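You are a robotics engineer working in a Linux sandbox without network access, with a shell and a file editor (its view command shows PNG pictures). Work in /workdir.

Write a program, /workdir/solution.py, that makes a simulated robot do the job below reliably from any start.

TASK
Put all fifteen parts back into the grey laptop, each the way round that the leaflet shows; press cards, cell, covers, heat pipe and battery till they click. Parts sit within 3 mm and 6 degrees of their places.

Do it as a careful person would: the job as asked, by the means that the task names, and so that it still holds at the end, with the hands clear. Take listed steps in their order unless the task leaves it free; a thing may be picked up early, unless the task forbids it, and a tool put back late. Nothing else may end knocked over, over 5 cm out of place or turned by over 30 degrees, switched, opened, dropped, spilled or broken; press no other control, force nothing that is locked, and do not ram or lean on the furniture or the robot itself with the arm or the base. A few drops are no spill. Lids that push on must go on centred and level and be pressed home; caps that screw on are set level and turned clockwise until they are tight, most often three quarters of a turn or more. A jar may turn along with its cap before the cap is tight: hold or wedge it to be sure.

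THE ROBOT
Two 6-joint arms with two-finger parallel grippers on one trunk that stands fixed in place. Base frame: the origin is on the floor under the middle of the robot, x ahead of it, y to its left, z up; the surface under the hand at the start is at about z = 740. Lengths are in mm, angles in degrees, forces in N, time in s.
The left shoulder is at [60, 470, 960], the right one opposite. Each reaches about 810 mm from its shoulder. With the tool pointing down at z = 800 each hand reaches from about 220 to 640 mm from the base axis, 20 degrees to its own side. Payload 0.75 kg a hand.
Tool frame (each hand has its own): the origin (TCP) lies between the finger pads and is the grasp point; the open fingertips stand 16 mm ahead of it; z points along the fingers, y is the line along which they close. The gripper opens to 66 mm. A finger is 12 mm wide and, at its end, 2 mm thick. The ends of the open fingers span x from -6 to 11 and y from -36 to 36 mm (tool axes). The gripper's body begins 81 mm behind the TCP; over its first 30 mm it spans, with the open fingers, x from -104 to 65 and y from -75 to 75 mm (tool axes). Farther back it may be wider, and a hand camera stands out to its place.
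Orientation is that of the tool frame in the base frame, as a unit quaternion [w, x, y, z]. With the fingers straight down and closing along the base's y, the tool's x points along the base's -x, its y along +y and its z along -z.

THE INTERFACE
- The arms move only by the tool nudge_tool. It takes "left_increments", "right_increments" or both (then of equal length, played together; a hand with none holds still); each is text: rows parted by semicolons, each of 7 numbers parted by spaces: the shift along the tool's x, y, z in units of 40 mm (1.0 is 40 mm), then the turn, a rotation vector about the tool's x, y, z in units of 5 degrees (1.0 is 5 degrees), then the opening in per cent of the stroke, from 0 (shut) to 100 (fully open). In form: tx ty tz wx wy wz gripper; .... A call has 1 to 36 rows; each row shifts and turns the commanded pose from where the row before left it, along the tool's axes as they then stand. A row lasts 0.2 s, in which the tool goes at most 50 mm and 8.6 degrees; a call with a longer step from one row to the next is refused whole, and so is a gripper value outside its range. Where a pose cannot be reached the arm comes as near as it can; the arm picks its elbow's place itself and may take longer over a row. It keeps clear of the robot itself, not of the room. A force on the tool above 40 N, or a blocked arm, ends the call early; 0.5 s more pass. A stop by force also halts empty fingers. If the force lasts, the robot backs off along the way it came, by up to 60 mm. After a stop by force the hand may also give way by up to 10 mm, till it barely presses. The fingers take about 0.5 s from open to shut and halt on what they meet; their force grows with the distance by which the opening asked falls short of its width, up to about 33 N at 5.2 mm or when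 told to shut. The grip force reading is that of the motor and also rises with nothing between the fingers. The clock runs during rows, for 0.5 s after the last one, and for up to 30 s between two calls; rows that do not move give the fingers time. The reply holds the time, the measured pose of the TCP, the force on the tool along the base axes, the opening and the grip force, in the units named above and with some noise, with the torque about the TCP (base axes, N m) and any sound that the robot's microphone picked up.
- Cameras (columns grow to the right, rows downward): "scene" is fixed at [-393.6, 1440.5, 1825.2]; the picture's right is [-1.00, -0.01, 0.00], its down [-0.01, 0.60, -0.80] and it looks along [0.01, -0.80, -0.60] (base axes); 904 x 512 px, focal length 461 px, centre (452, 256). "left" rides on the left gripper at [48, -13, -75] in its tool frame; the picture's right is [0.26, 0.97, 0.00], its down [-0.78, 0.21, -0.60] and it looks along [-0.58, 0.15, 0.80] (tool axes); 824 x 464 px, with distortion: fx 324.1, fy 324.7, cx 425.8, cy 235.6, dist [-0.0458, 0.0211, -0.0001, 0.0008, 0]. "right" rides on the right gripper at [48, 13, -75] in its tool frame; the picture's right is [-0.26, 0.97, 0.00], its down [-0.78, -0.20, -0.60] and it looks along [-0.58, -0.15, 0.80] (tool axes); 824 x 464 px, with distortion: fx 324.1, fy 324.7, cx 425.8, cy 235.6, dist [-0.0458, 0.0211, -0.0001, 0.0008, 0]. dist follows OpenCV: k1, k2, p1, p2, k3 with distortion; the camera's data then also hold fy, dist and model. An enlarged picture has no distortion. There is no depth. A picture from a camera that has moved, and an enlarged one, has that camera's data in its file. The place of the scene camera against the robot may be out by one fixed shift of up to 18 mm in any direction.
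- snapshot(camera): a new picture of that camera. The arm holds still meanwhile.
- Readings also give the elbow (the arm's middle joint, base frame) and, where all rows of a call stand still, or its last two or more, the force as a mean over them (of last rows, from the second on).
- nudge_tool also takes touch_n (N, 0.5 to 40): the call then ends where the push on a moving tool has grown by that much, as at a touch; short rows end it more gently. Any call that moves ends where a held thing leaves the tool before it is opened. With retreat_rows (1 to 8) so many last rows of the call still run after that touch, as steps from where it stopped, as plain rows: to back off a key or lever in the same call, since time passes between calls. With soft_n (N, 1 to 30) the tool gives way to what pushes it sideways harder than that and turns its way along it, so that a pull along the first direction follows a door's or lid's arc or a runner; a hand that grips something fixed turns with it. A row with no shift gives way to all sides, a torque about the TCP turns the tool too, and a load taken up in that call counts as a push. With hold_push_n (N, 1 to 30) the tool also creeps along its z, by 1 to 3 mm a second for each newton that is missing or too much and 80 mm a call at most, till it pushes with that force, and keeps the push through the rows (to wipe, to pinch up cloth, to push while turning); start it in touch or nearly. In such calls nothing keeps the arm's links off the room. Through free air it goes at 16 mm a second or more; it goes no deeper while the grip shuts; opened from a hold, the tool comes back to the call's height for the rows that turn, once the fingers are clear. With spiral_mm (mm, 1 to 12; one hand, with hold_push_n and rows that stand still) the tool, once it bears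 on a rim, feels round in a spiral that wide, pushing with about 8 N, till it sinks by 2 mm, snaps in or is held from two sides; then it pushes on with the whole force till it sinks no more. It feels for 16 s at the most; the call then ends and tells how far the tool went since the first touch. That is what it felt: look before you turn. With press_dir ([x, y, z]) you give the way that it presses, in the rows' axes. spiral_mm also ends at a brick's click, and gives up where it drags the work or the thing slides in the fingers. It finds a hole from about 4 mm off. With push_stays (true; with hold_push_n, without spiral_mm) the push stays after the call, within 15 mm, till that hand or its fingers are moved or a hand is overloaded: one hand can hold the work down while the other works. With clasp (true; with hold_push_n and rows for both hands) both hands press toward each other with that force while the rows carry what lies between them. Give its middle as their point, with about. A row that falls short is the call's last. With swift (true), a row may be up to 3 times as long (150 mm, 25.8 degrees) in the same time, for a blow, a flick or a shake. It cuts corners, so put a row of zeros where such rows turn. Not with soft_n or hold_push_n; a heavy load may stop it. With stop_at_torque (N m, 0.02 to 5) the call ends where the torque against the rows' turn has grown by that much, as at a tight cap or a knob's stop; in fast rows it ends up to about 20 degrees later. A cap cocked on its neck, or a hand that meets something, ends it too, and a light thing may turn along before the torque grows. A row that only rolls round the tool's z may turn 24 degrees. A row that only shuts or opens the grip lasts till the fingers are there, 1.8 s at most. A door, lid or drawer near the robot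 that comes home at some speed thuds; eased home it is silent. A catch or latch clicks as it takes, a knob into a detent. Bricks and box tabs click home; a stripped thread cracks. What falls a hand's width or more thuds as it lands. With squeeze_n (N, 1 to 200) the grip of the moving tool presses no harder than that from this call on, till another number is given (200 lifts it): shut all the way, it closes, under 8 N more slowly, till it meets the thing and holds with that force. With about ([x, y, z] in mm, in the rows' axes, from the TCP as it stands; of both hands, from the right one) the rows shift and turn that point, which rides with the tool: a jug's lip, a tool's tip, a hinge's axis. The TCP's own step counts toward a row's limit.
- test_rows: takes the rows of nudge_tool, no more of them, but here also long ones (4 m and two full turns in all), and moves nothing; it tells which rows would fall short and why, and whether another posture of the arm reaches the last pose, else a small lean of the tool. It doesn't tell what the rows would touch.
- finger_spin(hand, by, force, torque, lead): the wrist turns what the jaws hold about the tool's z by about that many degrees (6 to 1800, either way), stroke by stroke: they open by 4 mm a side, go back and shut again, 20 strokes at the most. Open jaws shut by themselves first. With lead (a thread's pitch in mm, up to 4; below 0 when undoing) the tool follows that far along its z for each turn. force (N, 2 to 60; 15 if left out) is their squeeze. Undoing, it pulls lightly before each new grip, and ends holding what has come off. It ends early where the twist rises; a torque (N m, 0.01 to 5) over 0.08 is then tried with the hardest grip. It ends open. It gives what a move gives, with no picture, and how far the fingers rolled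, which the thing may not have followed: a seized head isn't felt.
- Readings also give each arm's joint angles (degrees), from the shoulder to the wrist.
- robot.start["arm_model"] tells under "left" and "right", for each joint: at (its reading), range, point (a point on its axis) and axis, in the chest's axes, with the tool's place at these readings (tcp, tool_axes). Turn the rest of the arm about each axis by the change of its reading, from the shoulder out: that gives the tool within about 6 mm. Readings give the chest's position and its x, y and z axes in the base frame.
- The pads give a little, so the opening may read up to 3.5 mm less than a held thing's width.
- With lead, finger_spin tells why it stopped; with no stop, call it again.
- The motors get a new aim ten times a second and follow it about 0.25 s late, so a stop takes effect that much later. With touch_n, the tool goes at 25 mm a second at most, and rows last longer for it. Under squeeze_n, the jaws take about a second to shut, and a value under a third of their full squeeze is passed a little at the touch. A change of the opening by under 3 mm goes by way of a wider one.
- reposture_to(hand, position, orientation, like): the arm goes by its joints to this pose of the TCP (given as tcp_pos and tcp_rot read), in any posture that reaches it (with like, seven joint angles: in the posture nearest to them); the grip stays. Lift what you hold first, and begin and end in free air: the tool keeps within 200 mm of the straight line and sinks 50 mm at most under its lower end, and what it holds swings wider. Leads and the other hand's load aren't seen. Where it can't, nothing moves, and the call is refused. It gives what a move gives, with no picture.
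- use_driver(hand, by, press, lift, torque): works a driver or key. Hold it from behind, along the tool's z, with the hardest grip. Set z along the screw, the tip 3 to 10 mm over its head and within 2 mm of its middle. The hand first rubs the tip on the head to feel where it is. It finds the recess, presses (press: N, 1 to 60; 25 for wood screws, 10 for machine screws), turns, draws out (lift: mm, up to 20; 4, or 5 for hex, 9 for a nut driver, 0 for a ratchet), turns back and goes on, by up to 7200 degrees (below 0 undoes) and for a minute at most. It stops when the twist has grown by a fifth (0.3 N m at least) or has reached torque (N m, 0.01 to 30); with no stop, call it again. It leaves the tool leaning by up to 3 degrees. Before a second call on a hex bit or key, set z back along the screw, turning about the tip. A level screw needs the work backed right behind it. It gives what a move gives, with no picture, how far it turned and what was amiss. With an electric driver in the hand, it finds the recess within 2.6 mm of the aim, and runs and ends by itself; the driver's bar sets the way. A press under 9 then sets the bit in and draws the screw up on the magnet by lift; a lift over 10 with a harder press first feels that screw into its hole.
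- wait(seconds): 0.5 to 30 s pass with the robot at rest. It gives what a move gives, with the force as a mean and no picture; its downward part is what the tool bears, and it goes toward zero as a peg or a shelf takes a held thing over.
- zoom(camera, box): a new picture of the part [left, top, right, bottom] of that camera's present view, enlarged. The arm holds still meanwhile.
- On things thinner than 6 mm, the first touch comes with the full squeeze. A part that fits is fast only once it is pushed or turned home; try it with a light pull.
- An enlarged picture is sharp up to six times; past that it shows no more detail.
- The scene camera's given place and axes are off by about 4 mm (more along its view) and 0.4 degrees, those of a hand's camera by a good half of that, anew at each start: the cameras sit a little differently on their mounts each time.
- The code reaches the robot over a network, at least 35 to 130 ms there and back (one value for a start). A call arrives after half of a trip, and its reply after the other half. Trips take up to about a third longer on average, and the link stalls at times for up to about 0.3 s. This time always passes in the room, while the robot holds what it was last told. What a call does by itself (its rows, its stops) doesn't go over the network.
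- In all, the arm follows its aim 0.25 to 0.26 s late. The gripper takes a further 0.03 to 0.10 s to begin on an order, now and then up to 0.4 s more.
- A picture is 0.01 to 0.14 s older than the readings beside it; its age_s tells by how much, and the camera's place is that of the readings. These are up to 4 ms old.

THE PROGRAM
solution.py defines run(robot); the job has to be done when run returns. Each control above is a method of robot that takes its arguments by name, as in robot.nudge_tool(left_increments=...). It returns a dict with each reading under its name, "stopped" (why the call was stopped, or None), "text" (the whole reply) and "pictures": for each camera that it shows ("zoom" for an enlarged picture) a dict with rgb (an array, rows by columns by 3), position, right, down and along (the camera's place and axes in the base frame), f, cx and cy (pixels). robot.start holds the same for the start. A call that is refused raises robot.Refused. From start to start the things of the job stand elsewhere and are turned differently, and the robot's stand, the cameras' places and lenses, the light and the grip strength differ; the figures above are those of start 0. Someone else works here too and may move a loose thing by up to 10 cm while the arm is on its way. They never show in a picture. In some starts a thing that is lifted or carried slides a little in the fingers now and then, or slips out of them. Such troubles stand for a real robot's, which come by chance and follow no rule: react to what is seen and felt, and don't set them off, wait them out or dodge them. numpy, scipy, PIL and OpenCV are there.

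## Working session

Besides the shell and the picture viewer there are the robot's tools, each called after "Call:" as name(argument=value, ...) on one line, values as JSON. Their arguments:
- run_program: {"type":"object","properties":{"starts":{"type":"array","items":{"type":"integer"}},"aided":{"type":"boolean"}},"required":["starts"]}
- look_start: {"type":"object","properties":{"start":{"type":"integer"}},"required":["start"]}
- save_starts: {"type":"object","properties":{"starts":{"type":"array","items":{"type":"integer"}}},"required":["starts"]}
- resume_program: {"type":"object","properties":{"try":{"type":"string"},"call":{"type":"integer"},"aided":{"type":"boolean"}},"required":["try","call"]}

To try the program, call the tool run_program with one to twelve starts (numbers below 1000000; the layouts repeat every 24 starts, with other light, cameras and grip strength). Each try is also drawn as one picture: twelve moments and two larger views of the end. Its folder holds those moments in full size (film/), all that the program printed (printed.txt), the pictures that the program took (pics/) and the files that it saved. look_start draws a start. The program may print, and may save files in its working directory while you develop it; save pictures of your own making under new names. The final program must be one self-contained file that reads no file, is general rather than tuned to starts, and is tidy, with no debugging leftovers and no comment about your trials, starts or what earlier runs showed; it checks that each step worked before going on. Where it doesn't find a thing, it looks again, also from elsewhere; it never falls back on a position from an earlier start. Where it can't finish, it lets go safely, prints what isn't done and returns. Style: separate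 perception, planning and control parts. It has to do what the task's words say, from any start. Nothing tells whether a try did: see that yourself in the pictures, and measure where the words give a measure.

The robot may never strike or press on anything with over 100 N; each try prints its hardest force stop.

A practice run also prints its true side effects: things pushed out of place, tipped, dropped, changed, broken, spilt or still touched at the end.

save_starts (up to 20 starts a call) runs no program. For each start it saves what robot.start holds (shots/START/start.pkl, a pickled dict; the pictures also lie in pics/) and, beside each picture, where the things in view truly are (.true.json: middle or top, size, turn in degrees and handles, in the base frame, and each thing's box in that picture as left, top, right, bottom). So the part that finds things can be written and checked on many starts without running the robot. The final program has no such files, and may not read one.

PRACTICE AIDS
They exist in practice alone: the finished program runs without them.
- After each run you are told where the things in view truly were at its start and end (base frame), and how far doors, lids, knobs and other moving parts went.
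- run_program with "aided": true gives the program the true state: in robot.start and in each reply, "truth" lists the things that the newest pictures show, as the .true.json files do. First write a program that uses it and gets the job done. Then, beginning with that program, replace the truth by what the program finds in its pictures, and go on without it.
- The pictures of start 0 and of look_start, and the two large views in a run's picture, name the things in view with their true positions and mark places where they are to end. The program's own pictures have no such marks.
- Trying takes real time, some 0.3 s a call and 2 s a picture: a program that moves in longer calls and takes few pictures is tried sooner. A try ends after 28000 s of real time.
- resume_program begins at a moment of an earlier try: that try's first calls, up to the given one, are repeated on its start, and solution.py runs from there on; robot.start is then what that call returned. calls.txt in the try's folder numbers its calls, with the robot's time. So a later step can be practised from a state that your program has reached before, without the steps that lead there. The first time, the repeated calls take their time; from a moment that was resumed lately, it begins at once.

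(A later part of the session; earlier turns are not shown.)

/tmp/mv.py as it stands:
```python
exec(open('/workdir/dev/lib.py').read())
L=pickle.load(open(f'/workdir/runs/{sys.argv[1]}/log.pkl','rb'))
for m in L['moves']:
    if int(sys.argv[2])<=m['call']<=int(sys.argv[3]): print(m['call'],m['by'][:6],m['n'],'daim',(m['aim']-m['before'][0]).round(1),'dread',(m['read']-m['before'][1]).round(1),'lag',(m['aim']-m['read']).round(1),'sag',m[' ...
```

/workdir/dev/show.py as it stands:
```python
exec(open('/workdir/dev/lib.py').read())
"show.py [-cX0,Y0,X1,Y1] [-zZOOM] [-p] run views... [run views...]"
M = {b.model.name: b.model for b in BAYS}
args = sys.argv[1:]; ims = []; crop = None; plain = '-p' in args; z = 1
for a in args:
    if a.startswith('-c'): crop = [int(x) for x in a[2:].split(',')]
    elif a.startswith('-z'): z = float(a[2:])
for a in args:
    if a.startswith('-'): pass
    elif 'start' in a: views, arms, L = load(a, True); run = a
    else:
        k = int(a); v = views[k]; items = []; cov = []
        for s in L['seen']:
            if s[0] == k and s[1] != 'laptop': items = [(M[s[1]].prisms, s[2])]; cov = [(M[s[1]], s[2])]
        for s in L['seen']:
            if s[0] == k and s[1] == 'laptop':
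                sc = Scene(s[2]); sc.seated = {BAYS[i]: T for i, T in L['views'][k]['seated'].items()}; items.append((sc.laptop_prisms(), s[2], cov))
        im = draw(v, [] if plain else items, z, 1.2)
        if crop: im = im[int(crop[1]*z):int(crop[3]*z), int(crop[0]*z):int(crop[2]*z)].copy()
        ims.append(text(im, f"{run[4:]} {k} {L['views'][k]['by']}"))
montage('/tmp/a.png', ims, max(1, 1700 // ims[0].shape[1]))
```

```bash
cd /workdir && export OMP_NUM_THREADS=1 && head -12 runs/021_start92/notes.txt | cut -c1-250; head -30 runs/021_start92/calls.txt | cut -c1-200; python /tmp/mv.py 021_start92 1 14; grep -l "looking round" runs/*/notes.txt; grep -h "looking round" runs/*/notes.txt | cut -c1-220
```

```text
  22.1 #12     heard None stopped stopped in row 4 (right hand): the force on the tool passed its limit at 40 N (the readings are from after the stop); the commanded pose is now the measured one nudge_tool
  22.1 #12 !! looking round: stopped in row 4 (right hand): the force on the tool passed its limit at 40 N (the readings are from after the stop); the commanded pose is now the measured one
  59.0 #34 calibrated [444.06  34.54 750.83] [0.81 0.49 0.75 0.94 0.38 0.7  0.71 0.49 0.96] [array([ 0.19,  0.11, -0.32,  0.56, -0.41,  0.65]), array([-1.43, -0.12,  0.19,  1.89,  2.18, -3.31])]
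  59.0 #34 leaflet [ 40. 180.]
  59.0 #34   discover [0, 1, 2, 3, 4, 8, 9, 10, 11] 1 [('heat pipe', 255, 8, -90)] missing ['speaker', 'touchpad', 'fan', 'memory module', 'port board', 'wireless card', 'clock cell', 'drive card', 'shield', 'heat spreader', 'battery']
  59.0 #34   discover [5, 6, 7, 12, 13, 14] 11 [('memory module', 392, -282, -88), ('heat spreader', 470, 328, -78), ('memory module', 391, -387, -92), ('fan', 456, -456, -178), ('speaker', 462, -252, -24), ('fan', 387, 313, 29), ('touchpad', 364, 41
  59.0 #34 == haul state 0
  59.0 #34 == bay 0 speaker state 1
  59.0 #34 PICK speaker [532. 505. 742.] left cost 0.0 pitch 14 spin 0 width 24 at [-0. -2.  5.]
  93.2 #36     sight 15 0.97 302 [-2.09 -5.66  3.91] [-0.57 -0.05  0.47] at [530.  499.1 745.6] tilt 0.6
  94.4 #38     sight 16 0.97 324 [ 0.17 -0.   -0.11] [-0.31 -0.07 -0.02] at [530.2 499.1 745.5] tilt 0.9
  95.5 #39     creep 1 [-2.4  1.8 -1.  -0.1  0.3 -0.1] -> [-0.4 -0.2  0.2 -0.7  0.1  0.2] 0.5
1 3.7 s nudge_tool
2 5.6 s nudge_tool
3 5.7 s zoom
4 9.7 s nudge_tool
5 9.8 s zoom
6 12.8 s nudge_tool
7 12.8 s zoom
8 18.6 s nudge_tool
9 18.7 s zoom
10 20.8 s nudge_tool
11 20.9 s zoom
12 22.1 s nudge_tool
13 22.9 s reposture_to
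14 26.5 s nudge_tool
15 26.5 s zoom
16 30.9 s nudge_tool
17 31.0 s zoom
18 32.8 s nudge_tool
19 32.8 s zoom
20 34.6 s nudge_tool
21 40.0 s nudge_tool
22 40.0 s zoom
23 43.0 s nudge_tool
24 43.0 s zoom
25 48.7 s nudge_tool
26 48.8 s zoom
27 50.7 s nudge_tool
28 50.8 s zoom
29 54.0 s nudge_tool
30 54.0 s zoom
1 follow 14 daim [-30.3   1.4   5.1  16.5  -4.   71.4] dread [-30.2   1.2   5.   16.7  -4.   70.8] lag [-0.   0.2  0.1 -0.2  0.   0.6] sag [ 0.  -0.9  0.5  0.   0.   0. ] q [-21.   1. 104.  17.  78.  80.] [3. 1. 7.]
2 follow 5 daim [-23.  -25.3  18.1  17.9 -15.6 -13.3] dread [-22.9 -24.6  19.1  18.  -15.9 -13.2] lag [-0.1 -0.7 -1.  -0.1  0.3 -0.1] sag [ 0.  -0.9  0.5  0.   0.   0. ] q [42. 16. 69. 18. 75. 51.] [17. 17.  8.]
4 follow 10 daim [ 21.4   9.7  -6.  -18.6  15.4 -49.3] dread [ 21.1   8.   -6.4 -18.6  15.6 -49. ] lag [ 0.3  1.  -0.6 -0.2  0.1 -0.3] sag [ 0.1  0.6 -1.3 -0.3  0.5  0.2] q [63. 24. 62. -1. 90.  2.] [-10. -21.  -9.]
6 follow 11 daim [ -4.1  26.6 -25.1 -15.4   3.9 -85.6] dread [ -3.7  27.3 -26.2 -15.2   4.3 -86.1] lag [-0.2  0.3  0.5 -0.3 -0.3  0.1] sag [ 0.1 -0.3 -0.3  0.  -0.2 -0. ] q [ 59.  51.  36. -16.  95. -84.] [-18. -29.  -6.]
8 follow 24 daim [-16.3 -17.3  27.9  34.3 -22.  160.2] dread [-16.4 -15.   27.4  34.3 -21.5 160.1] lag [-0.  -2.   0.9 -0.4 -0.8  0.1] sag [-0.  -1.   0.7 -0.1 -0.5  0.4] q [43. 36. 64. 19. 73. 77.] [19. 20.  2.]
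10 follow 7 daim [  6.   16.1 -32.9  -7.5  15.2  58.4] dread [  5.7  13.7 -32.2  -7.5  14.5  58.3] lag [ 0.2  0.4  0.2 -0.4 -0.2  0.2] sag [ 0.1 -0.6  0.6 -0.6 -0.5 -0.2] q [ 49.  50.  31.  11.  88. 135.] [-23. -27.  -9.]
12 follow 12 daim [-1.8 -4.2  3.1 -0.  -0.8 -8.9] dread [-1.7 -2.9  2.8 -0.2 -0.6 -8.6] lag [ 0.1 -0.9  0.5 -0.2 -0.4 -0.1] sag [ 0.1 -0.9  0.5 -0.2 -0.4 -0.1] q [ 47.  47.  34.  11.  87. 126.] [-23. -25.  -9.]
14 follow 14 daim [ -17.5  -37.2   39.9  -11.3   -6.5 -122. ] dread [ -17.5  -36.1   39.7  -10.8   -6.1 -122.1] lag [-0.2 -2.6  0.8 -0.3 -0.8 -0.3] sag [ 0.1 -0.9  0.5 -0.2 -0.4 -0.1] q [30. 12. 74. -0. 81.  4.] [18. 12.  8.]
runs/019_start64/notes.txt
runs/021_start92/notes.txt
 679.2 #460 !! looking round: stopped in row 12 (right hand): the held thing left the tool; the commanded pose is now the measured one
  22.1 #12 !! looking round: stopped in row 4 (right hand): the force on the tool passed its limit at 40 N (the readings are from after the stop); the commanded pose is now the measured one
```

```bash
cd /workdir && export OMP_NUM_THREADS=1 && sed -n '/== bay 14/,$p' runs/021_start94/notes.txt | cut -c1-230 | head -70; echo; sed -n '/== bay 14/,$p' runs/019_start70/notes.txt | cut -c1-230 | head -40; ls runs/021_start94 runs/021_start94/film
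```

```text
 819.8 #527 == bay 14 battery state 15
 831.3 #530     sight 159 0.97 465 [ 0.23  0.6  -0.76] [5.43 0.14 0.28] at [232.3 298.2 745. ] tilt 5.4
 831.3 #530     sight 159 0.55 571 [-0.59 -1.78  0.9 ] [-0.33 -0.5   0.42] at [231.5 295.8 746.7] tilt 0.6
 836.0 #533     creep 1 [-1.5  0.6 -1.7 -0.1 -0.  -0.2] -> [-0.1  0.7  1.3 -0.1 -0.5 -0.4] 1.0
 840.0 #535   STROKE left [40.  0.  0.] went [39.09  1.96 -3.65  0.22  0.5  -0.03] [-7.6, 4.5, 5.0]
 841.6 #536 PICK battery [272. 298. 747.] left cost 0.2 pitch 21 spin 0 width 56 at [3. 0. 5.]
 848.6 #538     sight 160 0.35 664 [-35.62  24.64  -1.36] [-0.07 -0.47  0.5 ] at [236.7 322.9 745.7] tilt 0.5
 848.6 #538     sight 160 0.22 590 [ 4.69 -4.63 -0.07] [-0.22 -0.13 -0.02] at [277.  293.6 747. ] tilt 0.3
 848.6 #538 !! battery: the battery is no longer where it was
 852.0 #540   discover [161] 1 [('battery', 232, 297, -95)] missing []
 856.8 #542     sight 162 0.94 456 [0.1  1.65 0.47] [ 3.3   0.83 -0.07] at [232.1 298.5 745. ] tilt 3.4
 856.8 #542     sight 162 0.49 503 [-0.47 -1.13  1.51] [ 0.24 -1.39  0.15] at [231.5 295.8 746.1] tilt 1.4
 860.1 #544     creep 0 [-1.1  0.   0.2 -0.1  0.3 -0.3] -> [-1.1  0.   0.2 -0.1  0.3 -0.3] 1.1
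 863.2 #546     heard None stopped stopped in row 6 (left hand): the force on the tool passed its limit at 44 N (the readings are from after the stop); the commanded pose is now the measured one nudge_tool
 863.2 #546 !! battery: stopped in row 6 (left hand): the force on the tool passed its limit at 44 N (the readings are from after the stop); the commanded pose is now the measured one
 871.1 #551   discover [163] 1 [('battery', 233, 297, -95)] missing []
 875.2 #553     sight 164 0.93 439 [0.29 1.94 1.32] [4.26 0.74 0.05] at [233.3 299.1 744.6] tilt 4.3
 875.2 #553     sight 164 0.52 524 [-0.02  0.07  1.64] [-0.84 -1.18  0.19] at [233.  297.3 744.9] tilt 1.4
 880.8 #557     creep 2 [ 4.3 -2.8  4.5 -0.6 -1.1  0.3] -> [ 0.6  0.4  0.5  0.5 -2.6 -0.9] 0.8
 887.9 #561   STROKE left [40.  0.  0.] went [43.92 -2.81  3.5   0.09 -0.72 -0.47] [10.2, -4.2, -8.4]
 889.5 #562 PICK battery [273. 299. 747.] left cost 0.2 pitch 21 spin 0 width 56 at [3. 0. 5.]
 893.6 #564     sight 165 0.74 567 [-33.11   0.12  -2.52] [ 6.71  1.69 -2.71] at [240.2 299.3 744.1] tilt 6.9
 893.6 #564     sight 165 0.62 613 [-31.09   5.29 -12.85] [ 5.62 -3.38 -2.89] at [242.2 304.4 733.8] tilt 6.6
 897.5 #566     sight 166 0.96 482 [ 0.35 -0.34 -0.86] [6.75 1.07 0.21] at [240.6 298.9 745.2] tilt 6.8
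 897.5 #566     sight 166 0.59 575 [ 0.41  0.01 -0.54] [-6.52 -0.57  0.13] at [240.6 299.3 745.6] tilt 6.5
 903.2 #570     creep 2 [ 5.  -2.4  4.7 -0.6 -1.3  0.3] -> [ 0.2  0.3  0.   0.1 -2.8 -0.5] 0.5
 907.5 #572   STROKE left [40.  0.  0.] went [35.82  2.85 -2.52  0.86  0.69 -0.85] [-7.6, 3.1, 7.0]
 909.1 #573 PICK battery [281. 299. 747.] left cost 0.1 pitch 21 spin 0 width 56 at [3. 0. 5.]
 913.0 #575     sight 167 0.44 651 [-33.17  20.45   1.58] [-0.66  1.12 -0.16] at [247.4 319.4 748.8] tilt 1.3
 913.0 #575     sight 167 0.36 576 [25.35 16.23  5.6 ] [-8.3   1.25  0.04] at [305.9 315.1 752.8] tilt 8.4
 913.0 #575 !! battery: the battery is no longer where it was
 916.3 #577   discover [168] 1 [('battery', 242, 297, -98)] missing []
 920.2 #579     sight 169 0.95 493 [ 0.32  1.68 -0.1 ] [7.04 1.32 0.06] at [242.2 299.1 745.4] tilt 7.2
 920.2 #579     sight 169 0.59 577 [ 0.66 -2.74  3.9 ] [-7.45 -1.61 -0.01] at [242.6 294.7 749.4] tilt 7.6
 925.0 #582     creep 1 [ 1.3  0.6 -1.6  0.1 -0.1  0.5] -> [ 0.5 -0.6  1.2 -0.6  0.1 -0.1] 1.0
 926.0 #583 !! battery: row 2 (row 2: the arm would meet the robot's body; short by 4.0 mm and 1.0 degrees)
 933.3 #588   discover [170] 1 [('battery', 242, 297, -98)] missing []
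 937.0 #590     sight 171 0.95 478 [0.57 1.93 1.59] [7.1  1.33 0.1 ] at [242.2 299.3 745.4] tilt 7.2
 937.0 #590     sight 171 0.58 582 [0.65 2.34 1.77] [-6.61 -0.94  0.12] at [242.3 299.7 745.6] tilt 6.7
 940.7 #592     creep 0 [-0.2  0.6 -0.3 -0.1 -0.3  0.1] -> [-0.2  0.6 -0.3 -0.1 -0.3  0.1] 0.7
 941.7 #593 !! battery: row 2 (row 2: the arm would meet the robot's body; short by 5.0 mm and 1.0 degrees)
 946.5 #596 == FAILED 14
 950.3 #598     sight 172 0.95 325 [-0.38 -0.63 -0.24] [0.1  0.   0.27] at [376.6 118.3 748.4] tilt 0.4
 950.3 #598     laptop 172 0.79 805 [-0.08 -0.07 -0.3 ] [ 0.86 -0.18  0.  ] z 751.0
 950.3 #598   LIES speaker [ 0.4 -0.   1.2] [-0.49  0.17  0.14] 
 957.9 #601     sight 173 0.97 325 [0.7  1.55 0.27] [ 0.28 -0.07 -0.05] at [ 377.  -154.7  748.3] tilt 1.2
 957.9 #601     laptop 173 0.79 580 [ 1.36  1.16 -2.07] [-0.05 -1.29  0.  ] z 749.0
 957.9 #601   LIES speaker [ 0.04  0.29 -1.48] [1.21 1.04 0.32] 
 957.9 #601 == bay 14 battery state 16
 961.1 #603   discover [174] 1 [] missing ['battery']
 963.8 #605   discover [175] 1 [] missing ['battery']
 966.9 #607   discover [176] 1 [] missing ['battery']
 970.6 #609   discover [177] 1 [] missing ['battery']
 973.7 #611   discover [178] 1 [] missing ['battery']
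 977.8 #613   discover [179] 1 [] missing ['battery']
 980.7 #615   discover [180] 1 [] missing ['battery']
 989.0 #618   discover [181] 1 [] missing ['battery']
 996.5 #621   discover [182] 1 [] missing ['battery']
1003.7 #624   discover [183] 1 [('battery', 242, 299, -98)] missing []
1007.5 #626     sight 184 0.94 475 [-0.21 -0.06 -2.04] [7.06 1.23 0.51] at [242.3 298.8 745.4] tilt 7.2
1007.5 #626     sight 184 0.57 581 [-0.14  0.34 -1.84] [-6.58 -0.81  0.53] at [242.4 299.3 745.5] tilt 6.6
1011.3 #628     creep 0 [ 0.9 -1.  -0.8 -0.1 -0.2  0.3] -> [ 0.9 -1.  -0.8 -0.1 -0.2  0.3] 1.4
1012.4 #629 !! battery: row 2 (row 2: the arm would meet the robot's body; short by 6.0 mm and 1.0 degrees)
1019.4 #634   discover [185] 1 [('battery', 241, 298, -98)] missing []
1023.0 #636     sight 186 0.95 492 [0.83 1.26 1.81] [7.13 1.23 0.03] at [242.3 299.  745.6] tilt 7.2
1023.0 #636     sight 186 0.59 577 [ 1.15 -3.21  5.64] [-7.56 -1.58 -0.03] at [242.6 294.5 749.5] tilt 7.7
1026.9 #638 !! battery: row 3 (row 3: the arm would meet the robot's body; short by 3.0 mm and 0.0 degrees)
1034.6 #643   discover [187] 1 [('battery', 242, 297, -98)] missing []
1038.1 #645     sight 188 0.95 493 [0.57 1.6  3.55] [ 7.09  1.23 -0.03] at [242.1 299.  745.4] tilt 7.2
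1038.1 #645     sight 188 0.57 588 [0.66 2.06 3.72] [-6.59 -0.82 -0.01] at [242.2 299.4 745.6] tilt 6.6

 734.2 #513 == bay 14 battery state 15
 744.4 #516     sight 158 0.87 541 [2.63 3.43 3.61] [6.73 0.62 0.04] at [233.7 297.5 743.6] tilt 6.8
 744.4 #516     sight 158 0.43 555 [ 0.39 -8.91  5.9 ] [-0.78 -0.35 -0.07] at [231.4 285.2 745.9] tilt 0.9
 748.6 #519     creep 1 [ 3.2 -2.7  4.1 -0.9 -1.   0.1] -> [-0.4  0.   0.4 -1.  -1.3  0. ] 0.5
 754.0 #522   STROKE left [40.  0.  0.] went [34.99 -0.56  0.22  0.25  1.47 -0.81] [-26.3, 5.8, 27.2]
 755.5 #523 PICK battery [274. 298. 746.] left cost 0.2 pitch 21 spin 0 width 56 at [3. 0. 5.]
 761.0 #525     sight 159 0.95 546 [-9.07 -2.23 -0.51] [ 0.66  0.05 13.29] at [264.6 295.3 745.1] tilt 0.7
 761.0 #525     sight 159 0.52 621 [-5.02  0.78 -5.44] [ 0.02 -1.14 13.42] at [268.6 298.3 740.2] tilt 1.1
 761.0 #525 PICK battery [265. 295. 747.] left cost 0.5 pitch 27 spin 0 width 56 at [3. 0. 5.]
 764.9 #527     sight 160 0.91 598 [-0.21  0.53 -3.08] [ 0.15  0.67 -0.12] at [264.4 295.8 744. ] tilt 0.7
 764.9 #527     sight 160 0.62 624 [ 1.64 -2.82  2.17] [-0.89 -0.45  0.01] at [266.2 292.5 749.3] tilt 1.0
 766.5 #528 !! battery: row 2 (row 2: the arm would meet the robot's body; short by 8.0 mm and 0.0 degrees)
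 771.3 #532   discover [161] 1 [('battery', 265, 292, -83)] missing []
 771.3 #532 PICK battery [265. 292. 744.] left cost 1.6 pitch 0 spin 0 width 56 at [ 0. -0.  3.]
 780.0 #534     sight 162 1.00 573 [-0.21  2.29  1.49] [0.26 0.11 0.34] at [264.8 294.8 745.6] tilt 0.3
 780.0 #534     sight 162 0.65 466 [-0.28  2.85  1.6 ] [0.09 0.13 0.26] at [264.8 295.3 745.7] tilt 0.2
 781.5 #536     sight 163 0.99 574 [-0.14  0.   -0.02] [-0.05 -0.03 -0.09] at [264.7 294.8 745.6] tilt 0.2
 781.5 #536     creep 0 [-0.4  0.1 -0.3 -0.1 -0.1 -0.6] -> [-0.4  0.1 -0.3 -0.1 -0.1 -0.6] 0.4
 783.1 #538     sight 164 0.99 558 [0.1  0.03 0.03] [-0.   -0.02  0.04] at [264.8 294.8 745.6] tilt 0.2
 784.2 #539     creep 1 [ 1.7 -0.3 -1.1 -0.2  0.1  0.3] -> [-0.4  0.7 -0.4  0.3  0.8  0.5] 1.3
 787.1 #542     inhand 165 0.99 524 [ 0.05 -0.27 -0.  ] [-0.81 -0.09  0.42] at [266.2 294.1 771.7] tilt 0.9
 787.1 #542   held gap 55.5 tip in part [[5.5, -0.1, 3.5], [-4.5, -0.0, 3.4]] turn [ 0.8  0.3 -0.4]
 791.7 #544     inhand 166 0.95 525 [ 0.02 -0.05 -0.14] [ 0.18 -0.13  0.03] at [374.  -15.9 762.3] tilt 1.4
 791.7 #544     laptop 166 0.83 1309 [ 1.28  1.97 -0.37] [ 0.16 -0.05  0.  ] z 750.8
 791.7 #544   land at [  0.  -70.    2.6] 0 standoff -2.8
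 793.0 #546     inhand 167 0.93 523 [0.04 0.28 0.32] [0.34 0.02 0.01] at [382.6 -18.9 759.6] tilt 1.0
 793.0 #546     laptop 167 0.81 1192 [-0.25  0.15  0.22] [0.18 0.13 0.  ] z 751.0
 793.0 #546     off [0.74 1.9  6.21] [ 0.7  -0.54 -0.21]
 794.5 #547     creep 1 [-1.1 -0.6  1.2  0.2  0.5  0.2] -> [-0.2 -0.6  1.1  0.2  0.3  0.2] 0.7
 795.6 #549     inhand 168 0.87 525 [-0.09 -0.33 -0.3 ] [-0.94  0.2  -0.04] at [380.4 -18.  755. ] tilt 0.5
 795.6 #549     laptop 168 0.79 1219 [ 0.22 -0.2   0.2 ] [ 0.47 -0.12 -0.  ] z 751.2
 795.6 #549     off [-0.09 -0.54  1.79] [-0.93  0.16 -0.02]
 795.6 #549   landed [-0.09 -0.54  1.79] [-0.93  0.16 -0.02] 
 799.2 #552     sight 169 0.93 564 [-0.24  0.36  1.28] [-0.23  0.42 -0.01] at [380.7 -17.7 754.5] tilt 0.4
 799.2 #552     laptop 169 0.77 1740 [ 0.05 -0.08 -0.17] [0.16 0.15 0.  ] z 751.1
 799.2 #552   LIES battery [-0.54 -0.3   1.06] [ 0.09  0.15 -0.08] 
 803.7 #555     heard snap stopped None nudge_tool
 806.6 #558     creep 4 [-1.1 -2.6  3.7 -0.7 -0.5  0.1] -> [-0.9  0.4 -2.4 -0.  -0.6  0.4] 1.5
 808.8 #560     lean 0 [  1.47 -68.27  20.14] [3.4, -5.2, -0.3]
 811.9 #563     sight 170 0.90 557 [ 0.4  -0.2  -1.49] [ 0.16  0.06 -0.08] at [381.1 -17.9 753. ] tilt 0.5
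runs/021_start94:
calls.txt
film
film.png
log.pkl
notes.txt
pics
printed.txt
solution.py

runs/021_start94/film:
00_0s.png
01_37s.png
02_89s.png
03_143s.png
04_213s.png
05_269s.png
06_382s.png
07_475s.png
08_655s.png
09_902s.png
10_1001s.png
11_1157s.png
```

```bash
cd /workdir && cat src/00_head.py src/10_models.py
```

```text
"""Refit the fifteen parts of an opened laptop with a two-armed robot.

Layout: geometry, models, perception, planning, control, the job.
Lengths are in mm and angles in degrees. A pose is a 4x4 matrix; a_b maps frame b into frame a.
"""
import contextlib
import functools
import itertools
import math
from dataclasses import dataclass, replace

import cv2
import numpy as np
import scipy.fft
from scipy.optimize import least_squares
from scipy.spatial.transform import Rotation
from scipy.stats import qmc


class Trouble(Exception):
    """A step did not work out."""


# ---------------------------------------------------------------- geometry

def pose(position=(0, 0, 0), rotation=None):
    matrix = np.eye(4)
    matrix[:3, 3] = position
    if rotation is not None:
        matrix[:3, :3] = rotation
    return matrix


def shift(x=0.0, y=0.0, z=0.0):
    return pose((x, y, z))


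def turn(x=0.0, y=0.0, z=0.0):
    """The pose that turns by the rotation vector (x, y, z)."""
    return pose(rotation=Rotation.from_rotvec([x, y, z], degrees=True).as_matrix())


def inv(a):
    return pose(-a[:3, :3].T @ a[:3, 3], a[:3, :3].T)


def apply(a, points):
    return np.asarray(points, float) @ a[:3, :3].T + a[:3, 3]


def apply_each(poses, points):
    """The points as moved by one pose, or by each of many."""
    return points @ poses[..., :3, :3].swapaxes(-1, -2) + poses[..., None, :3, 3]


def rotvec(a):
    return Rotation.from_matrix(a[:3, :3]).as_rotvec(degrees=True)


def yaw_of(a):
    return np.degrees(np.arctan2(a[1, 0] - a[0, 1], a[0, 0] + a[1, 1]))


def tilt_of(a):
    return np.degrees(np.arccos(np.clip(a[2, 2], -1, 1)))


def levelled(a):
    return shift(*a[:3, 3]) @ turn(z=yaw_of(a))


def wrap(angle, period=360.0):
    return (angle + period / 2) % period - period / 2


def norm(vector):
    return float(np.linalg.norm(vector))


# ---------------------------------------------------------------- models

BLACK, GREY, PALE, WHITE = (44, 44, 46), (120, 122, 125), (178, 178, 174), (215, 215, 218)
GOLD, ORANGE, RED, COPPER = (180, 155, 75), (205, 135, 48), (168, 58, 54), (182, 116, 74)
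GREEN, DARK_GREEN, BLUE, NAVY = (56, 106, 71), (48, 77, 58), (35, 72, 124), (48, 78, 130)


@dataclass
class Prism:
    """An upright piece of one colour with a convex, anticlockwise outline."""
    outline: np.ndarray
    low: float
    high: float
    colour: tuple
    border: str = 'edge'    # or 'line' for a thin pale line round it, or None if it is not to be traced

    def corners(self):
        return np.vstack([np.c_[self.outline, np.full(len(self.outline), z)] for z in (self.high, self.low)])

    def moved(self, by):
        outline = apply(levelled(by), np.c_[self.outline, np.zeros(len(self.outline))])[:, :2]
        return Prism(outline, self.low + by[2, 3], self.high + by[2, 3], self.colour, self.border)


def block(x0, x1, y0, y1, low, high, colour, border='edge'):
    (x0, x1), (y0, y1) = sorted((x0, x1)), sorted((y0, y1))
    return Prism(np.array([[x0, y0], [x1, y0], [x1, y1], [x0, y1]], float), low, high, colour, border)


def disc(x, y, radius, low, high, colour, border='edge'):
    angles = np.linspace(0, 2 * np.pi, int(8 + 2 * radius), endpoint=False)
    return Prism(np.c_[x + radius * np.cos(angles), y + radius * np.sin(angles)], low, high, colour, border)


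def strip(line, width, low, high, colour):
    """The prisms of a band that follows a line of points."""
    line = np.array(line, float)
    steps = np.diff(line, axis=0)
    normals = steps[:, ::-1] * [-1, 1] / np.linalg.norm(steps, axis=1, keepdims=True)
    before, after = np.vstack([normals[:1], normals]), np.vstack([normals, normals[-1:]])
    out = width / 2 * (before + after) / (1 + (before * after).sum(1, keepdims=True))
    return [Prism(np.array([line[k] - out[k], line[k + 1] - out[k + 1], line[k + 1] + out[k + 1], line[k] + out[k]]),
                  low, high, colour) for k in range(len(steps))]


@dataclass
class Hold:
    """Two opposite sides by which a part can be gripped."""
    width: float
    span: float             # how far from their middle
    height: float           # of the fingertips over the part's foot
    heading: float = 0.0    # the direction in which the sides run
    middle: tuple = (0.0, 0.0)
    cost: float = 0.0


@dataclass(eq=False)
class Model:
    """A thing's shape in its own frame: x to the right and y away as it lies in the laptop, z up from its foot."""
    name: str
    size: tuple
    prisms: list
    holds: tuple = ()
    period: float = 360.0    # the turn after which it looks the same; 0 if it is round
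    repeat: tuple = ()       # the step by which a pattern on it repeats

    @property
    def radius(self):
        return math.hypot(*self.size[:2]) / 2


TOUCHPAD = Model('touchpad', (96, 54, 4), [
    block(-48, 48, -27, 27, 0, 2.4, DARK_GREEN), block(-28.6, 28.6, -21.5, 21.5, 2.4, 2.41, DARK_GREEN, 'line'),
    block(-11.2, 11.2, 14.8, 20, 2.4, 3.8, WHITE), block(-9.05, 9.05, 20, 27, 2.4, 3.7, ORANGE),
    block(-38.8, -30.45, -4.15, 4.15, 2.4, 3.2, BLACK)], [Hold(54, 28, -0.8)])
SPEAKER = Model('speaker', (24, 62, 10), [
    block(-11.8, 11.8, -31, 31, 0, 9.6, BLACK), block(-8.05, 8.05, -17.2, 17.2, 9.6, 10.6, GREY),
    *[disc(0, y, 4.25, 9.6, 10.7, (70, 108, 185)) for y in (-25.3, 25.3)]],
    [Hold(24, 12, 4, 90), Hold(62, 0, 4, cost=4)], 180)
FAN = Model('fan', (54, 54, 9), [
    Prism(np.array([[-20, -27], [20, -27], [25, -25], [27, -20], [27, 27], [-27, 27], [-27, -20], [-25, -25]], float),
          0, 8.8, BLACK),
    block(-25.15, 25.15, 21.5, 26.6, 8.8, 9, ORANGE), disc(0, -2.05, 19.45, 9, 9.1, BLACK, 'line'),
    disc(0, -2.05, 9, 9.1, 9.2, (185, 198, 208))], [Hold(54, 0, 4), Hold(54, 0, 4, 90)])
MEMORY = Model('memory module', (70, 30, 4), [
    block(-35, 35, -15, 15, 0, 2.4, GREEN), block(-34.3, 34.3, 11.2, 15, 2.4, 2.5, GOLD),
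    block(-31.2, -21.15, -11, 7.1, 2.4, 3.6, BLACK), block(-18.1, -8.05, -11, 7.1, 2.4, 3.6, BLACK),
    block(-4, 32.25, -11.05, 7, 3.8, 3.9, WHITE)], [Hold(30, 20, -1)])
PORT_BOARD = Model('port board', (44, 30, 8), [
    block(-22, 22, -15, 15, 0, 2.4, RED), block(-16.65, -7.65, -4.5, 4.5, 2.4, 3.4, BLACK),
    *[block(6.5, 21.4, s * 1.05, s * 13.95, 2.4, 8.1, (150, 150, 148)) for s in (-1, 1)]],
    [Hold(30, 6, -1), Hold(44, 0, -1, 90)])
WIRELESS = Model('wireless card', (30, 22, 4), [
    block(-15, 15, -11, 11, 0, 2.4, (190, 186, 172)), block(-12.25, 8.3, -9.3, 9.3, 2.4, 4.2, WHITE),
    block(11.15, 15, -10.1, 10.1, 2.4, 2.5, (182, 170, 125))], [Hold(22, 0, -1), Hold(30, 0, -1, 90)])
CELL = Model('clock cell', (20, 20, 3.2), [disc(0, 0, 10, 0, 3.2, (140, 141, 142))], [Hold(20, 0, -1)], 0)
DRIVE = Model('drive card', (80, 22, 4), [
    block(-40, 40, -11, 11, 0, 2.4, BLACK), block(-37.05, 15.2, -9.6, 9.6, 3.9, 4, WHITE),
    block(36.5, 40, -10.3, 10.3, 2.4, 2.5, GOLD)], [Hold(22, 10, -1, middle=(-4, 0))])
SHIELD = Model('shield', (160, 40, 8), [
    block(-80, 80, -20, 20, 0, 8, PALE),
    *[disc(6.4 * k, y, 0.9, 8, 8.01, BLACK) for k in range(-11, 12) for y in (-10, 0, 10)]],
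    [Hold(40, 50, 3)], 180, (6.4, 0))
SPREADER = Model('heat spreader', (66, 22, 5), [
    block(-33, 33, -11, 11, 0, 5, (10, 35, 80)),
    *[block(-33, 33, y - 1, y + 1, 5, 5.01, BLUE) for y in (-10, -5, 0, 5, 10)]], [Hold(22, 10, 0)], 180, (0, 5))
PIPE_LINE = [(30.2, 0), (40.2, 3), (66.7, 24), (77.7, 27.6), (146, 27.6)]
HEAT_PIPE = Model('heat pipe', (293, 52, 10), [
    block(-22, 22, -18, 18, 0, 3, COPPER),
    *strip([(-x, y) for x, y in PIPE_LINE[::-1]] + PIPE_LINE, 9.7, 4.6, 8.2, COPPER)],
    [Hold(36, 6, -0.8), Hold(10, 24, 3.2, cost=1)])
BATTERY = Model('battery', (196, 56, 9), [
    block(-98.4, 98.4, -28, 28, 0, 8.8, BLACK), block(-15.15, 15.15, 18.7, 27.8, 8.8, 9.3, RED),
    block(35.55, 89.65, -21.7, 9.25, 8.8, 8.9, (195, 197, 198))], [Hold(56, 0, 3)])

FLOOR, PAD = -2.3, 1.95
LAPTOP = Model('laptop', (340, 241, 20), [
    block(-165, 165, -112, 112, FLOOR, FLOOR, (190, 190, 200), None),
    block(-167.1, 167.1, -32.7, 34.5, FLOOR, 0, NAVY), block(-86.6, 86.6, 30, 109.3, FLOOR, 0, NAVY),
    block(-48, 48, -97, -43, FLOOR, FLOOR + 0.1, (62, 62, 64)), block(-15, 15, -39.7, -33.7, FLOOR, 3.6, RED),
    block(-15, 15, 64, 90, 0, 0.5, (55, 135, 85)), block(-8.1, 8.1, 71.3, 82.6, 0.5, 1.1, (160, 162, 168)),
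    block(-143, -66.6, -21.65, -9.7, 0, PAD, BLACK), block(-71.1, -66.75, -21.4, -9.9, PAD, PAD + 0.1, GOLD),
    block(33.3, 59.4, -21.65, -9.7, 0, PAD, BLACK), block(54.8, 59.1, -21.4, -9.9, PAD, PAD + 0.1, GOLD),
    disc(-14.1, -15.6, 8.15, 0, PAD, BLACK), block(122, 162, -19.6, 0.5, 0, PAD, BLACK),
    *[prism for s in (-1, 1) for prism in (
        disc(s * 121, 64.85, 18.9, FLOOR, FLOOR + 0.1, BLACK),
        block(s * 129, s * 145, -92, -52, FLOOR, FLOOR + 0.1, BLACK),
        block(s * 62.4, s * 96.9, -92.2, -45.9, FLOOR, 2.4, GREY),
        block(s * 6.35, s * 72.3, 18.65, 38.7, 0, PAD, BLACK),
        block(s * 9.1, s * 69.5, 38.7, 42.7, PAD, PAD + 0.1, GOLD))]],
    [Hold(4, 20, -0.5, middle=(x, -116.5)) for x in (-95, 95)])

LAPTOP_RIM = [block(-170, 170, s * 114.5, s * 119, FLOOR, 11, GREY) for s in (-1, 1)] + [
    block(s * 165, s * 170, -120, 120, FLOOR, 11, GREY) for s in (-1, 1)]
# The room to leave for the pen cup and the calendar that stand behind the laptop.
NEIGHBOURS = [block(-440, -315, 300, 420, 0, 150, GREY),
              Prism(np.array([[323, 322], [461, 285], [492, 400], [354, 437]]), 0, 160, GREY)]


@dataclass(eq=False)
class Bay:
    """A part's place in the laptop."""
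    model: Model
    seat: np.ndarray        # the pose of the part there, in the laptop's frame
    guides: list            # the posts that stand round it
    clicks: bool = True     # whether a catch takes the part


def corner_guides(x, y, half_x, half_y, length, top):
    return [block(x + a * (half_x - length), x + a * (half_x + 3), y + b * (half_y - length), y + b * (half_y + 3),
                  FLOOR, top, GREY) for a in (-1, 1) for b in (-1, 1)]


def cornered_bay(model, x, y, z, length, top, clicks=True):
    return Bay(model, shift(x, y, z), corner_guides(x, y, model.size[0] / 2, model.size[1] / 2, length, top), clicks)


BAYS = [    # in the leaflet's order
    cornered_bay(SPEAKER, -137, -72.4, FLOOR, 6, 1.6, False), cornered_bay(SPEAKER, 137, -72.4, FLOOR, 6, 1.6, False),
    cornered_bay(TOUCHPAD, 0, -70, FLOOR, 6, 1.6, False),
    cornered_bay(FAN, -121, 66.7, FLOOR, 13.5, 1.6, False), cornered_bay(FAN, 121, 66.7, FLOOR, 13.5, 1.6, False),
    cornered_bay(MEMORY, -39.3, 28.7, PAD, 4, 4.3), cornered_bay(MEMORY, 39.3, 28.7, PAD, 4, 4.3),
    cornered_bay(PORT_BOARD, 142, -9.6, PAD, 3.5, 4.3),
    cornered_bay(WIRELESS, 46.35, -15.7, PAD, 3.5, 4.3),
    Bay(CELL, shift(-14.1, -15.6, PAD), corner_guides(-14.1, -15.6, 8.5, 6, 1, 4.3)),
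    cornered_bay(DRIVE, -104.7, -15.7, PAD, 3.5, 4.3),
    cornered_bay(SHIELD, 0, 28.7, 0, 6, 4),
    Bay(SPREADER, shift(-108.7, -15.7, 6.7), corner_guides(-108.7, -15.7, 25, 12, 2, 9)),
    Bay(HEAT_PIPE, shift(0, 77, PAD), corner_guides(0, 77, 22, 18, 6, 4.5)),
    cornered_bay(BATTERY, 0, -70, 2.6, 9, 6.3)]

STROKE = 66.0
# One finger as two convex pieces, in the tool's frame with the gripper shut.
FINGER_BLADE = np.array([[9.1, 0, 15.1], [9.1, 1.55, 15.3], [-0.9, 0, 15.1], [-0.9, 1.4, 15.3], [20.9, 4.9, -40.7],
                         [20.6, 23, -38.7], [-29.8, 7.4, -75], [-29, 24, -75], [20, 24, -75], [20, 8, -75]])
FINGER_ROOT = np.array([[x, y, z] for y in (6, 22.5) for x, z in
                        ((21, -41), (26.6, -45), (32.6, -51), (35, -59), (32.6, -67), (27.6, -77), (8, -77))])


def finger_pieces(gap, pieces=(FINGER_BLADE, FINGER_ROOT)):
    return [(piece + [0, gap / 2, 0]) * [1, side, 1] for piece in pieces for side in (-1, 1)]
```

View /workdir/runs/021_start94/film/09_902s.png

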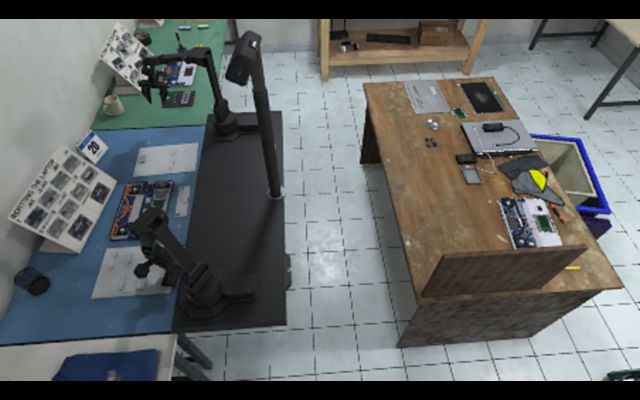

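```bash
cd /workdir && export OMP_NUM_THREADS=1 && python dev/show.py 021_start94 159 161 166 168 >/dev/null; cat src/40_scene.py
```

```text
# ---------------------------------------------------------------- perception: the scene

TABLE, BOARD, LAPTOP_LEVEL, PEDESTAL = 740.0, 745.0, 751.3, 752.0
WORKPLACE = (590, 330)    # how far to the side of the laptop, and before or behind it, a part of it may lie
TRUSTED = 0.55            # the share of its edges from which a thing counts as seen
LEAFLET_HALF, LEAFLET_RISE, LEAFLET_LEAN = 213.0, 257.0, 153.0


@dataclass(eq=False)
class Part:
    model: Model
    pose: np.ndarray
    inspected: bool = False    # whether it was tried in its bay as it lies now


def backing(model, sighting):
    """How well the edges in a picture bear out a sighting; not at all if too little of the part is in view."""
    return sighting.support * (sighting.length > 0.45 * min(sum(model.size[:2]), 150) and tilt_of(sighting.pose) < 50)


def trusted(model, sighting):
    if backing(model, sighting) < TRUSTED:
        raise Trouble(f'the {model.name} is not where it should be')
    return sighting.pose


def merit(view, model, sighting):
    """How well a sighting matches the model in shape and colour: a true one comes to 0.5 or more."""
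    return backing(model, sighting) - colour_error(view, model.prisms, sighting.pose)


def twin_turns(model):
    """The turns after which a part's outline looks the same though the part does not."""
    return np.arange(0, model.period or 1, 360 if model is HEAT_PIPE else 90 if model.size[0] == model.size[1] else 180)


def fit_part(view, model, guess, spread, reach):
    """Like fit; a pattern on the part can hold a fit some steps off, so the next steps are tried as well."""
    best = fit(view, model.prisms, guess, spread, reach)
    for way in (-1, 1) if model.repeat and best.support > 0.5 else ():
        step = shift(*np.multiply(way, model.repeat))
        while backing(model, other := fit(view, model.prisms, best.pose @ step, spread, 1.5)) > best.support + 0.015:
            best = other
    return best


def search(view, model, plane, extent, count):
    """The things on a plane that look most like a part, as (merit, sighting)."""
    turns, reach = twin_turns(model), float(np.clip(model.radius / 5, 4, 18))
    spread, found = (7, 7, 4, 3, 3, 5) if model.period else (3, 3, 3, 1, 1, 1), []
    for guess in candidates(view, model, plane, extent, model.period / len(turns) / 2, count):
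        sightings = [fit_part(view, model, guess, spread, reach)]
        if sightings[0].support > 0.3:
            sightings += [fit_part(view, model, guess @ turn(z=angle), spread, reach) for angle in turns[1:]]
            sightings += [fit_part(view, model, rough.pose, (4, 4, 4, 5, 5, 2), 5)
                          for rough in sightings if model.period and 0.45 < rough.support < 0.85]
        found.append(max(((merit(view, model, s), s) for s in sightings), key=lambda pair: pair[0]))
    return found


def sight(view, model, guess, doubt):
    """Measure a part that lies within about doubt (mm) of the guess and is seldom tilted from it."""
    def near(start, within):
        swing = min(5.0, 1 + np.degrees(within / model.radius))
        steady = fit_part(view, model, start, (within, within, min(within, 3), 0.7, 0.7, swing), 2.5 * within)
        if not model.period or steady.support > 0.93:
            return steady
        tilted = fit_part(view, model, steady.pose, (2, 2, 3, 5, 5, swing), 5)
        return tilted if backing(model, tilted) > backing(model, steady) + 0.06 else steady

    best = near(guess, doubt)
    if backing(model, best) < 0.8 and doubt > 2:
        others = [near(start, 2.5) for start in candidates(view, model, guess, (4 * doubt, 4 * doubt), 15, 2)]
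        best = max([best] + others, key=lambda sighting: backing(model, sighting) + 0.05 * (sighting is best))
    return best


def sight_held(view, model, held):
    """Measure a part in the hand, where it can only have slid and swung between the pads."""
    closing, best = np.abs(held[1, :3]), Sighting(view.tool @ held)
    for slide, swing in ((1.5, 2.0), (6.0, 10.0)):
        spread = (np.r_[slide - (slide - 0.7) * closing, 1.2 + swing * closing] if model.period
                  else (slide, 0.5, 1, 1, 1, 1))
        seen = fit_part(view, model, view.tool @ held, spread, 3 * slide)
        if backing(model, seen) > backing(model, best) + 0.1:
            best = seen
        if backing(model, best) > 0.8:
            break
    return best


def identify(view, model, guess):
    """The pose of a part near the guess, whichever way round it lies, or None."""
    sightings = [sight(view, model, guess @ turn(z=angle), 5) for angle in twin_turns(model)]
    value, best = max(((merit(view, model, s), s) for s in sightings), key=lambda pair: pair[0])
    return best.pose if value > 0.5 else None


def overlap(a, b):
    """Whether the middle of either part lies within the other."""
    return any((np.abs(apply(inv(one.pose), other.pose[:3, 3])[:2]) < np.array(one.model.size[:2]) / 2).all()
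               for one, other in ((a, b), (b, a)))


def find_laptop(view, around, prisms=LAPTOP.prisms, extent=(200, 200), swing=25, covers=()):
    model = Model('laptop', LAPTOP.size, prisms)
    guesses = candidates(view, model, around, extent, swing, 3) or [around]
    return max((fit(view, prisms, guess, (20, 20, 20, 5, 5, 5), 10, covers) for guess in guesses),
               key=lambda sighting: sighting.support)


def find_leaflet(views, world_laptop):
    """The pose of the middle of the leaflet's lower edge: a pale sheet that leans back behind the laptop."""
    across, up = np.linspace(-LEAFLET_HALF, LEAFLET_HALF, 20), np.linspace(20, 120, 8)
    slope = np.array([0, LEAFLET_LEAN, LEAFLET_RISE]) / math.hypot(LEAFLET_LEAN, LEAFLET_RISE)
    inside = [[x, 0, 0] + 8 * slope for x in across]
    outside = [[x, -12, 0] for x in across]
    for way, height in itertools.product((-1, 1), up):
        inside.append([way * (LEAFLET_HALF - 8), 0, 0] + height * slope)
        outside.append([way * (LEAFLET_HALF + 12), 0, 0] + height * slope)
    feet = np.array([[x, y, TABLE - LAPTOP_LEVEL] for x in range(-160, 161, 5) for y in range(150, 281, 5)])
    scores = np.zeros(len(feet))
    for view in views:
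        least, most = view.image.min(2), view.image.max(2)
        pale = np.where(view.hidden, np.nan, least / (most + 5) * np.minimum(least / 110, 1)).astype(np.float32)
        a, b = (sample(pale, view.pixels(world_laptop, feet[:, None] + points), beyond=(np.nan,))
                for points in (inside, outside))
        scores += np.nansum(a - b, axis=1)
    return world_laptop @ shift(*feet[cv2.blur(scores.reshape(65, -1), (3, 3)).argmax()])


class Scene:
    """What is known of the laptop, the parts in it and the parts that are still loose."""

    def __init__(self, laptop):
        self.laptop = laptop
        self.first_place = self.level
        self.leaflet = self.level @ shift(0, 175, TABLE - LAPTOP_LEVEL)
        self.loose, self.seated = [], {}    # seated: for each filled bay, the part's pose in the laptop's frame
        self.doubted = []                   # finds that could not be picked up

    def surroundings(self):
        """The corners of the blocks to keep clear of behind the laptop: its neighbours, and the leaflet in steps."""
        steps = [block(-LEAFLET_HALF - 6, LEAFLET_HALF + 6, share * LEAFLET_LEAN - 6, 200,
                       0, (share + 0.03) * LEAFLET_RISE, WHITE) for share in np.arange(0, 1, 0.03)]
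        return ([apply(self.first_place, prism.corners()) for prism in NEIGHBOURS]
                + [apply(self.leaflet, step.corners()) for step in steps])

    @property
    def level(self):
        """The laptop's pose on the level table; the measured one carries the errors of the arm that saw it."""
        return shift(*self.laptop[:2, 3], LAPTOP_LEVEL) @ turn(z=yaw_of(self.laptop))

    def settled(self, measured):
        """A part's measured pose as it counts for planning."""
        if self.in_laptop(measured[:3, 3]):
            return self.level @ inv(self.laptop) @ measured
        return shift(*measured[:2, 3], np.clip(measured[2, 3] + 2, TABLE, PEDESTAL)) @ turn(z=yaw_of(measured))

    def laptop_prisms(self):
        return LAPTOP.prisms + [prism.moved(lying) for bay, lying in self.seated.items() for prism in bay.model.prisms]

    def missing(self, model):
        """How many parts of a kind are neither seated nor known to lie somewhere."""
        return (sum(bay.model is model and bay not in self.seated for bay in BAYS)
                - sum(part.model is model for part in self.loose))

    def wanted(self):
        """The kinds of part that are missing."""
        return [model for model in dict.fromkeys(bay.model for bay in BAYS) if self.missing(model) > 0]

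    def in_laptop(self, position):
        return (np.abs(apply(inv(self.laptop), position)[:2]) < np.array(LAPTOP.size[:2]) / 2).all()

    def covers(self):
        return [(part.model, part.pose) for part in self.loose if self.in_laptop(part.pose[:3, 3])]

    def track_laptop(self, view, covers):
        """Measure the laptop anew in a close picture."""
        seen = fit(view, self.laptop_prisms(), self.level, (3, 3, 2, 0.5, 0.5, 0.8), 9, covers + self.covers())
        unmoved = norm(seen.pose[:3, 3] - self.laptop[:3, 3]) < 3
        if seen.support < (0.75 * TRUSTED if unmoved else TRUSTED) or seen.length < 60:
            raise Trouble('the laptop is not where it should be')
        self.laptop = seen.pose

    def credit(self, part):
        """What a part's place adds to the merit of its sighting: the leaflet's pictures of parts are not to count."""
        u, v, _ = apply(inv(self.leaflet), part.pose[:3, 3])
        remote = (np.abs(apply(inv(self.laptop), part.pose[:3, 3])[:2]) > WORKPLACE).any()
        if remote or (abs(u) < LEAFLET_HALF and v > 15):
            return -1.0
        return -0.07 * sum(other.model is part.model and overlap(part, other) for other in self.doubted)

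    def discover(self, views, models):
        """Add the missing parts of these kinds that the pictures show."""
        found = []
        for view, model in itertools.product(views, models):
            eye, ahead = view.camera[:3, 3], view.camera[:3, :3] @ np.linalg.inv(view.lens) @ [412, 230, 1]
            middle = eye + ahead * (BOARD - eye[2]) / ahead[2]
            plane = shift(*middle[:2], BOARD + 2) @ turn(z=np.degrees(np.arctan2(view.camera[1, 0], view.camera[0, 0])))
            reach = np.minimum(norm(middle - eye) / view.lens[0, 0] * np.array([412, 260]), 450)
            for value, sighting in search(view, model, plane, reach, 2 + 2 * self.missing(model)):
                part = Part(model, self.settled(sighting.pose))
                value += self.credit(part)
                if value > (0.58 if model.period else 0.66) and sighting.length > 0.9 * sum(model.size[:2]):
                    found.append((value * sighting.length ** 0.25, part))
        taken = [Part(bay.model, self.laptop @ lying) for bay, lying in self.seated.items()]
        for _, part in sorted(found, key=lambda pair: -pair[0]):
            if (self.missing(part.model) > 0 and not any(overlap(part, other) for other in self.loose)
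                    and not any(overlap(part, other) and other.model is part.model for other in taken)):
                self.loose.append(part)
```

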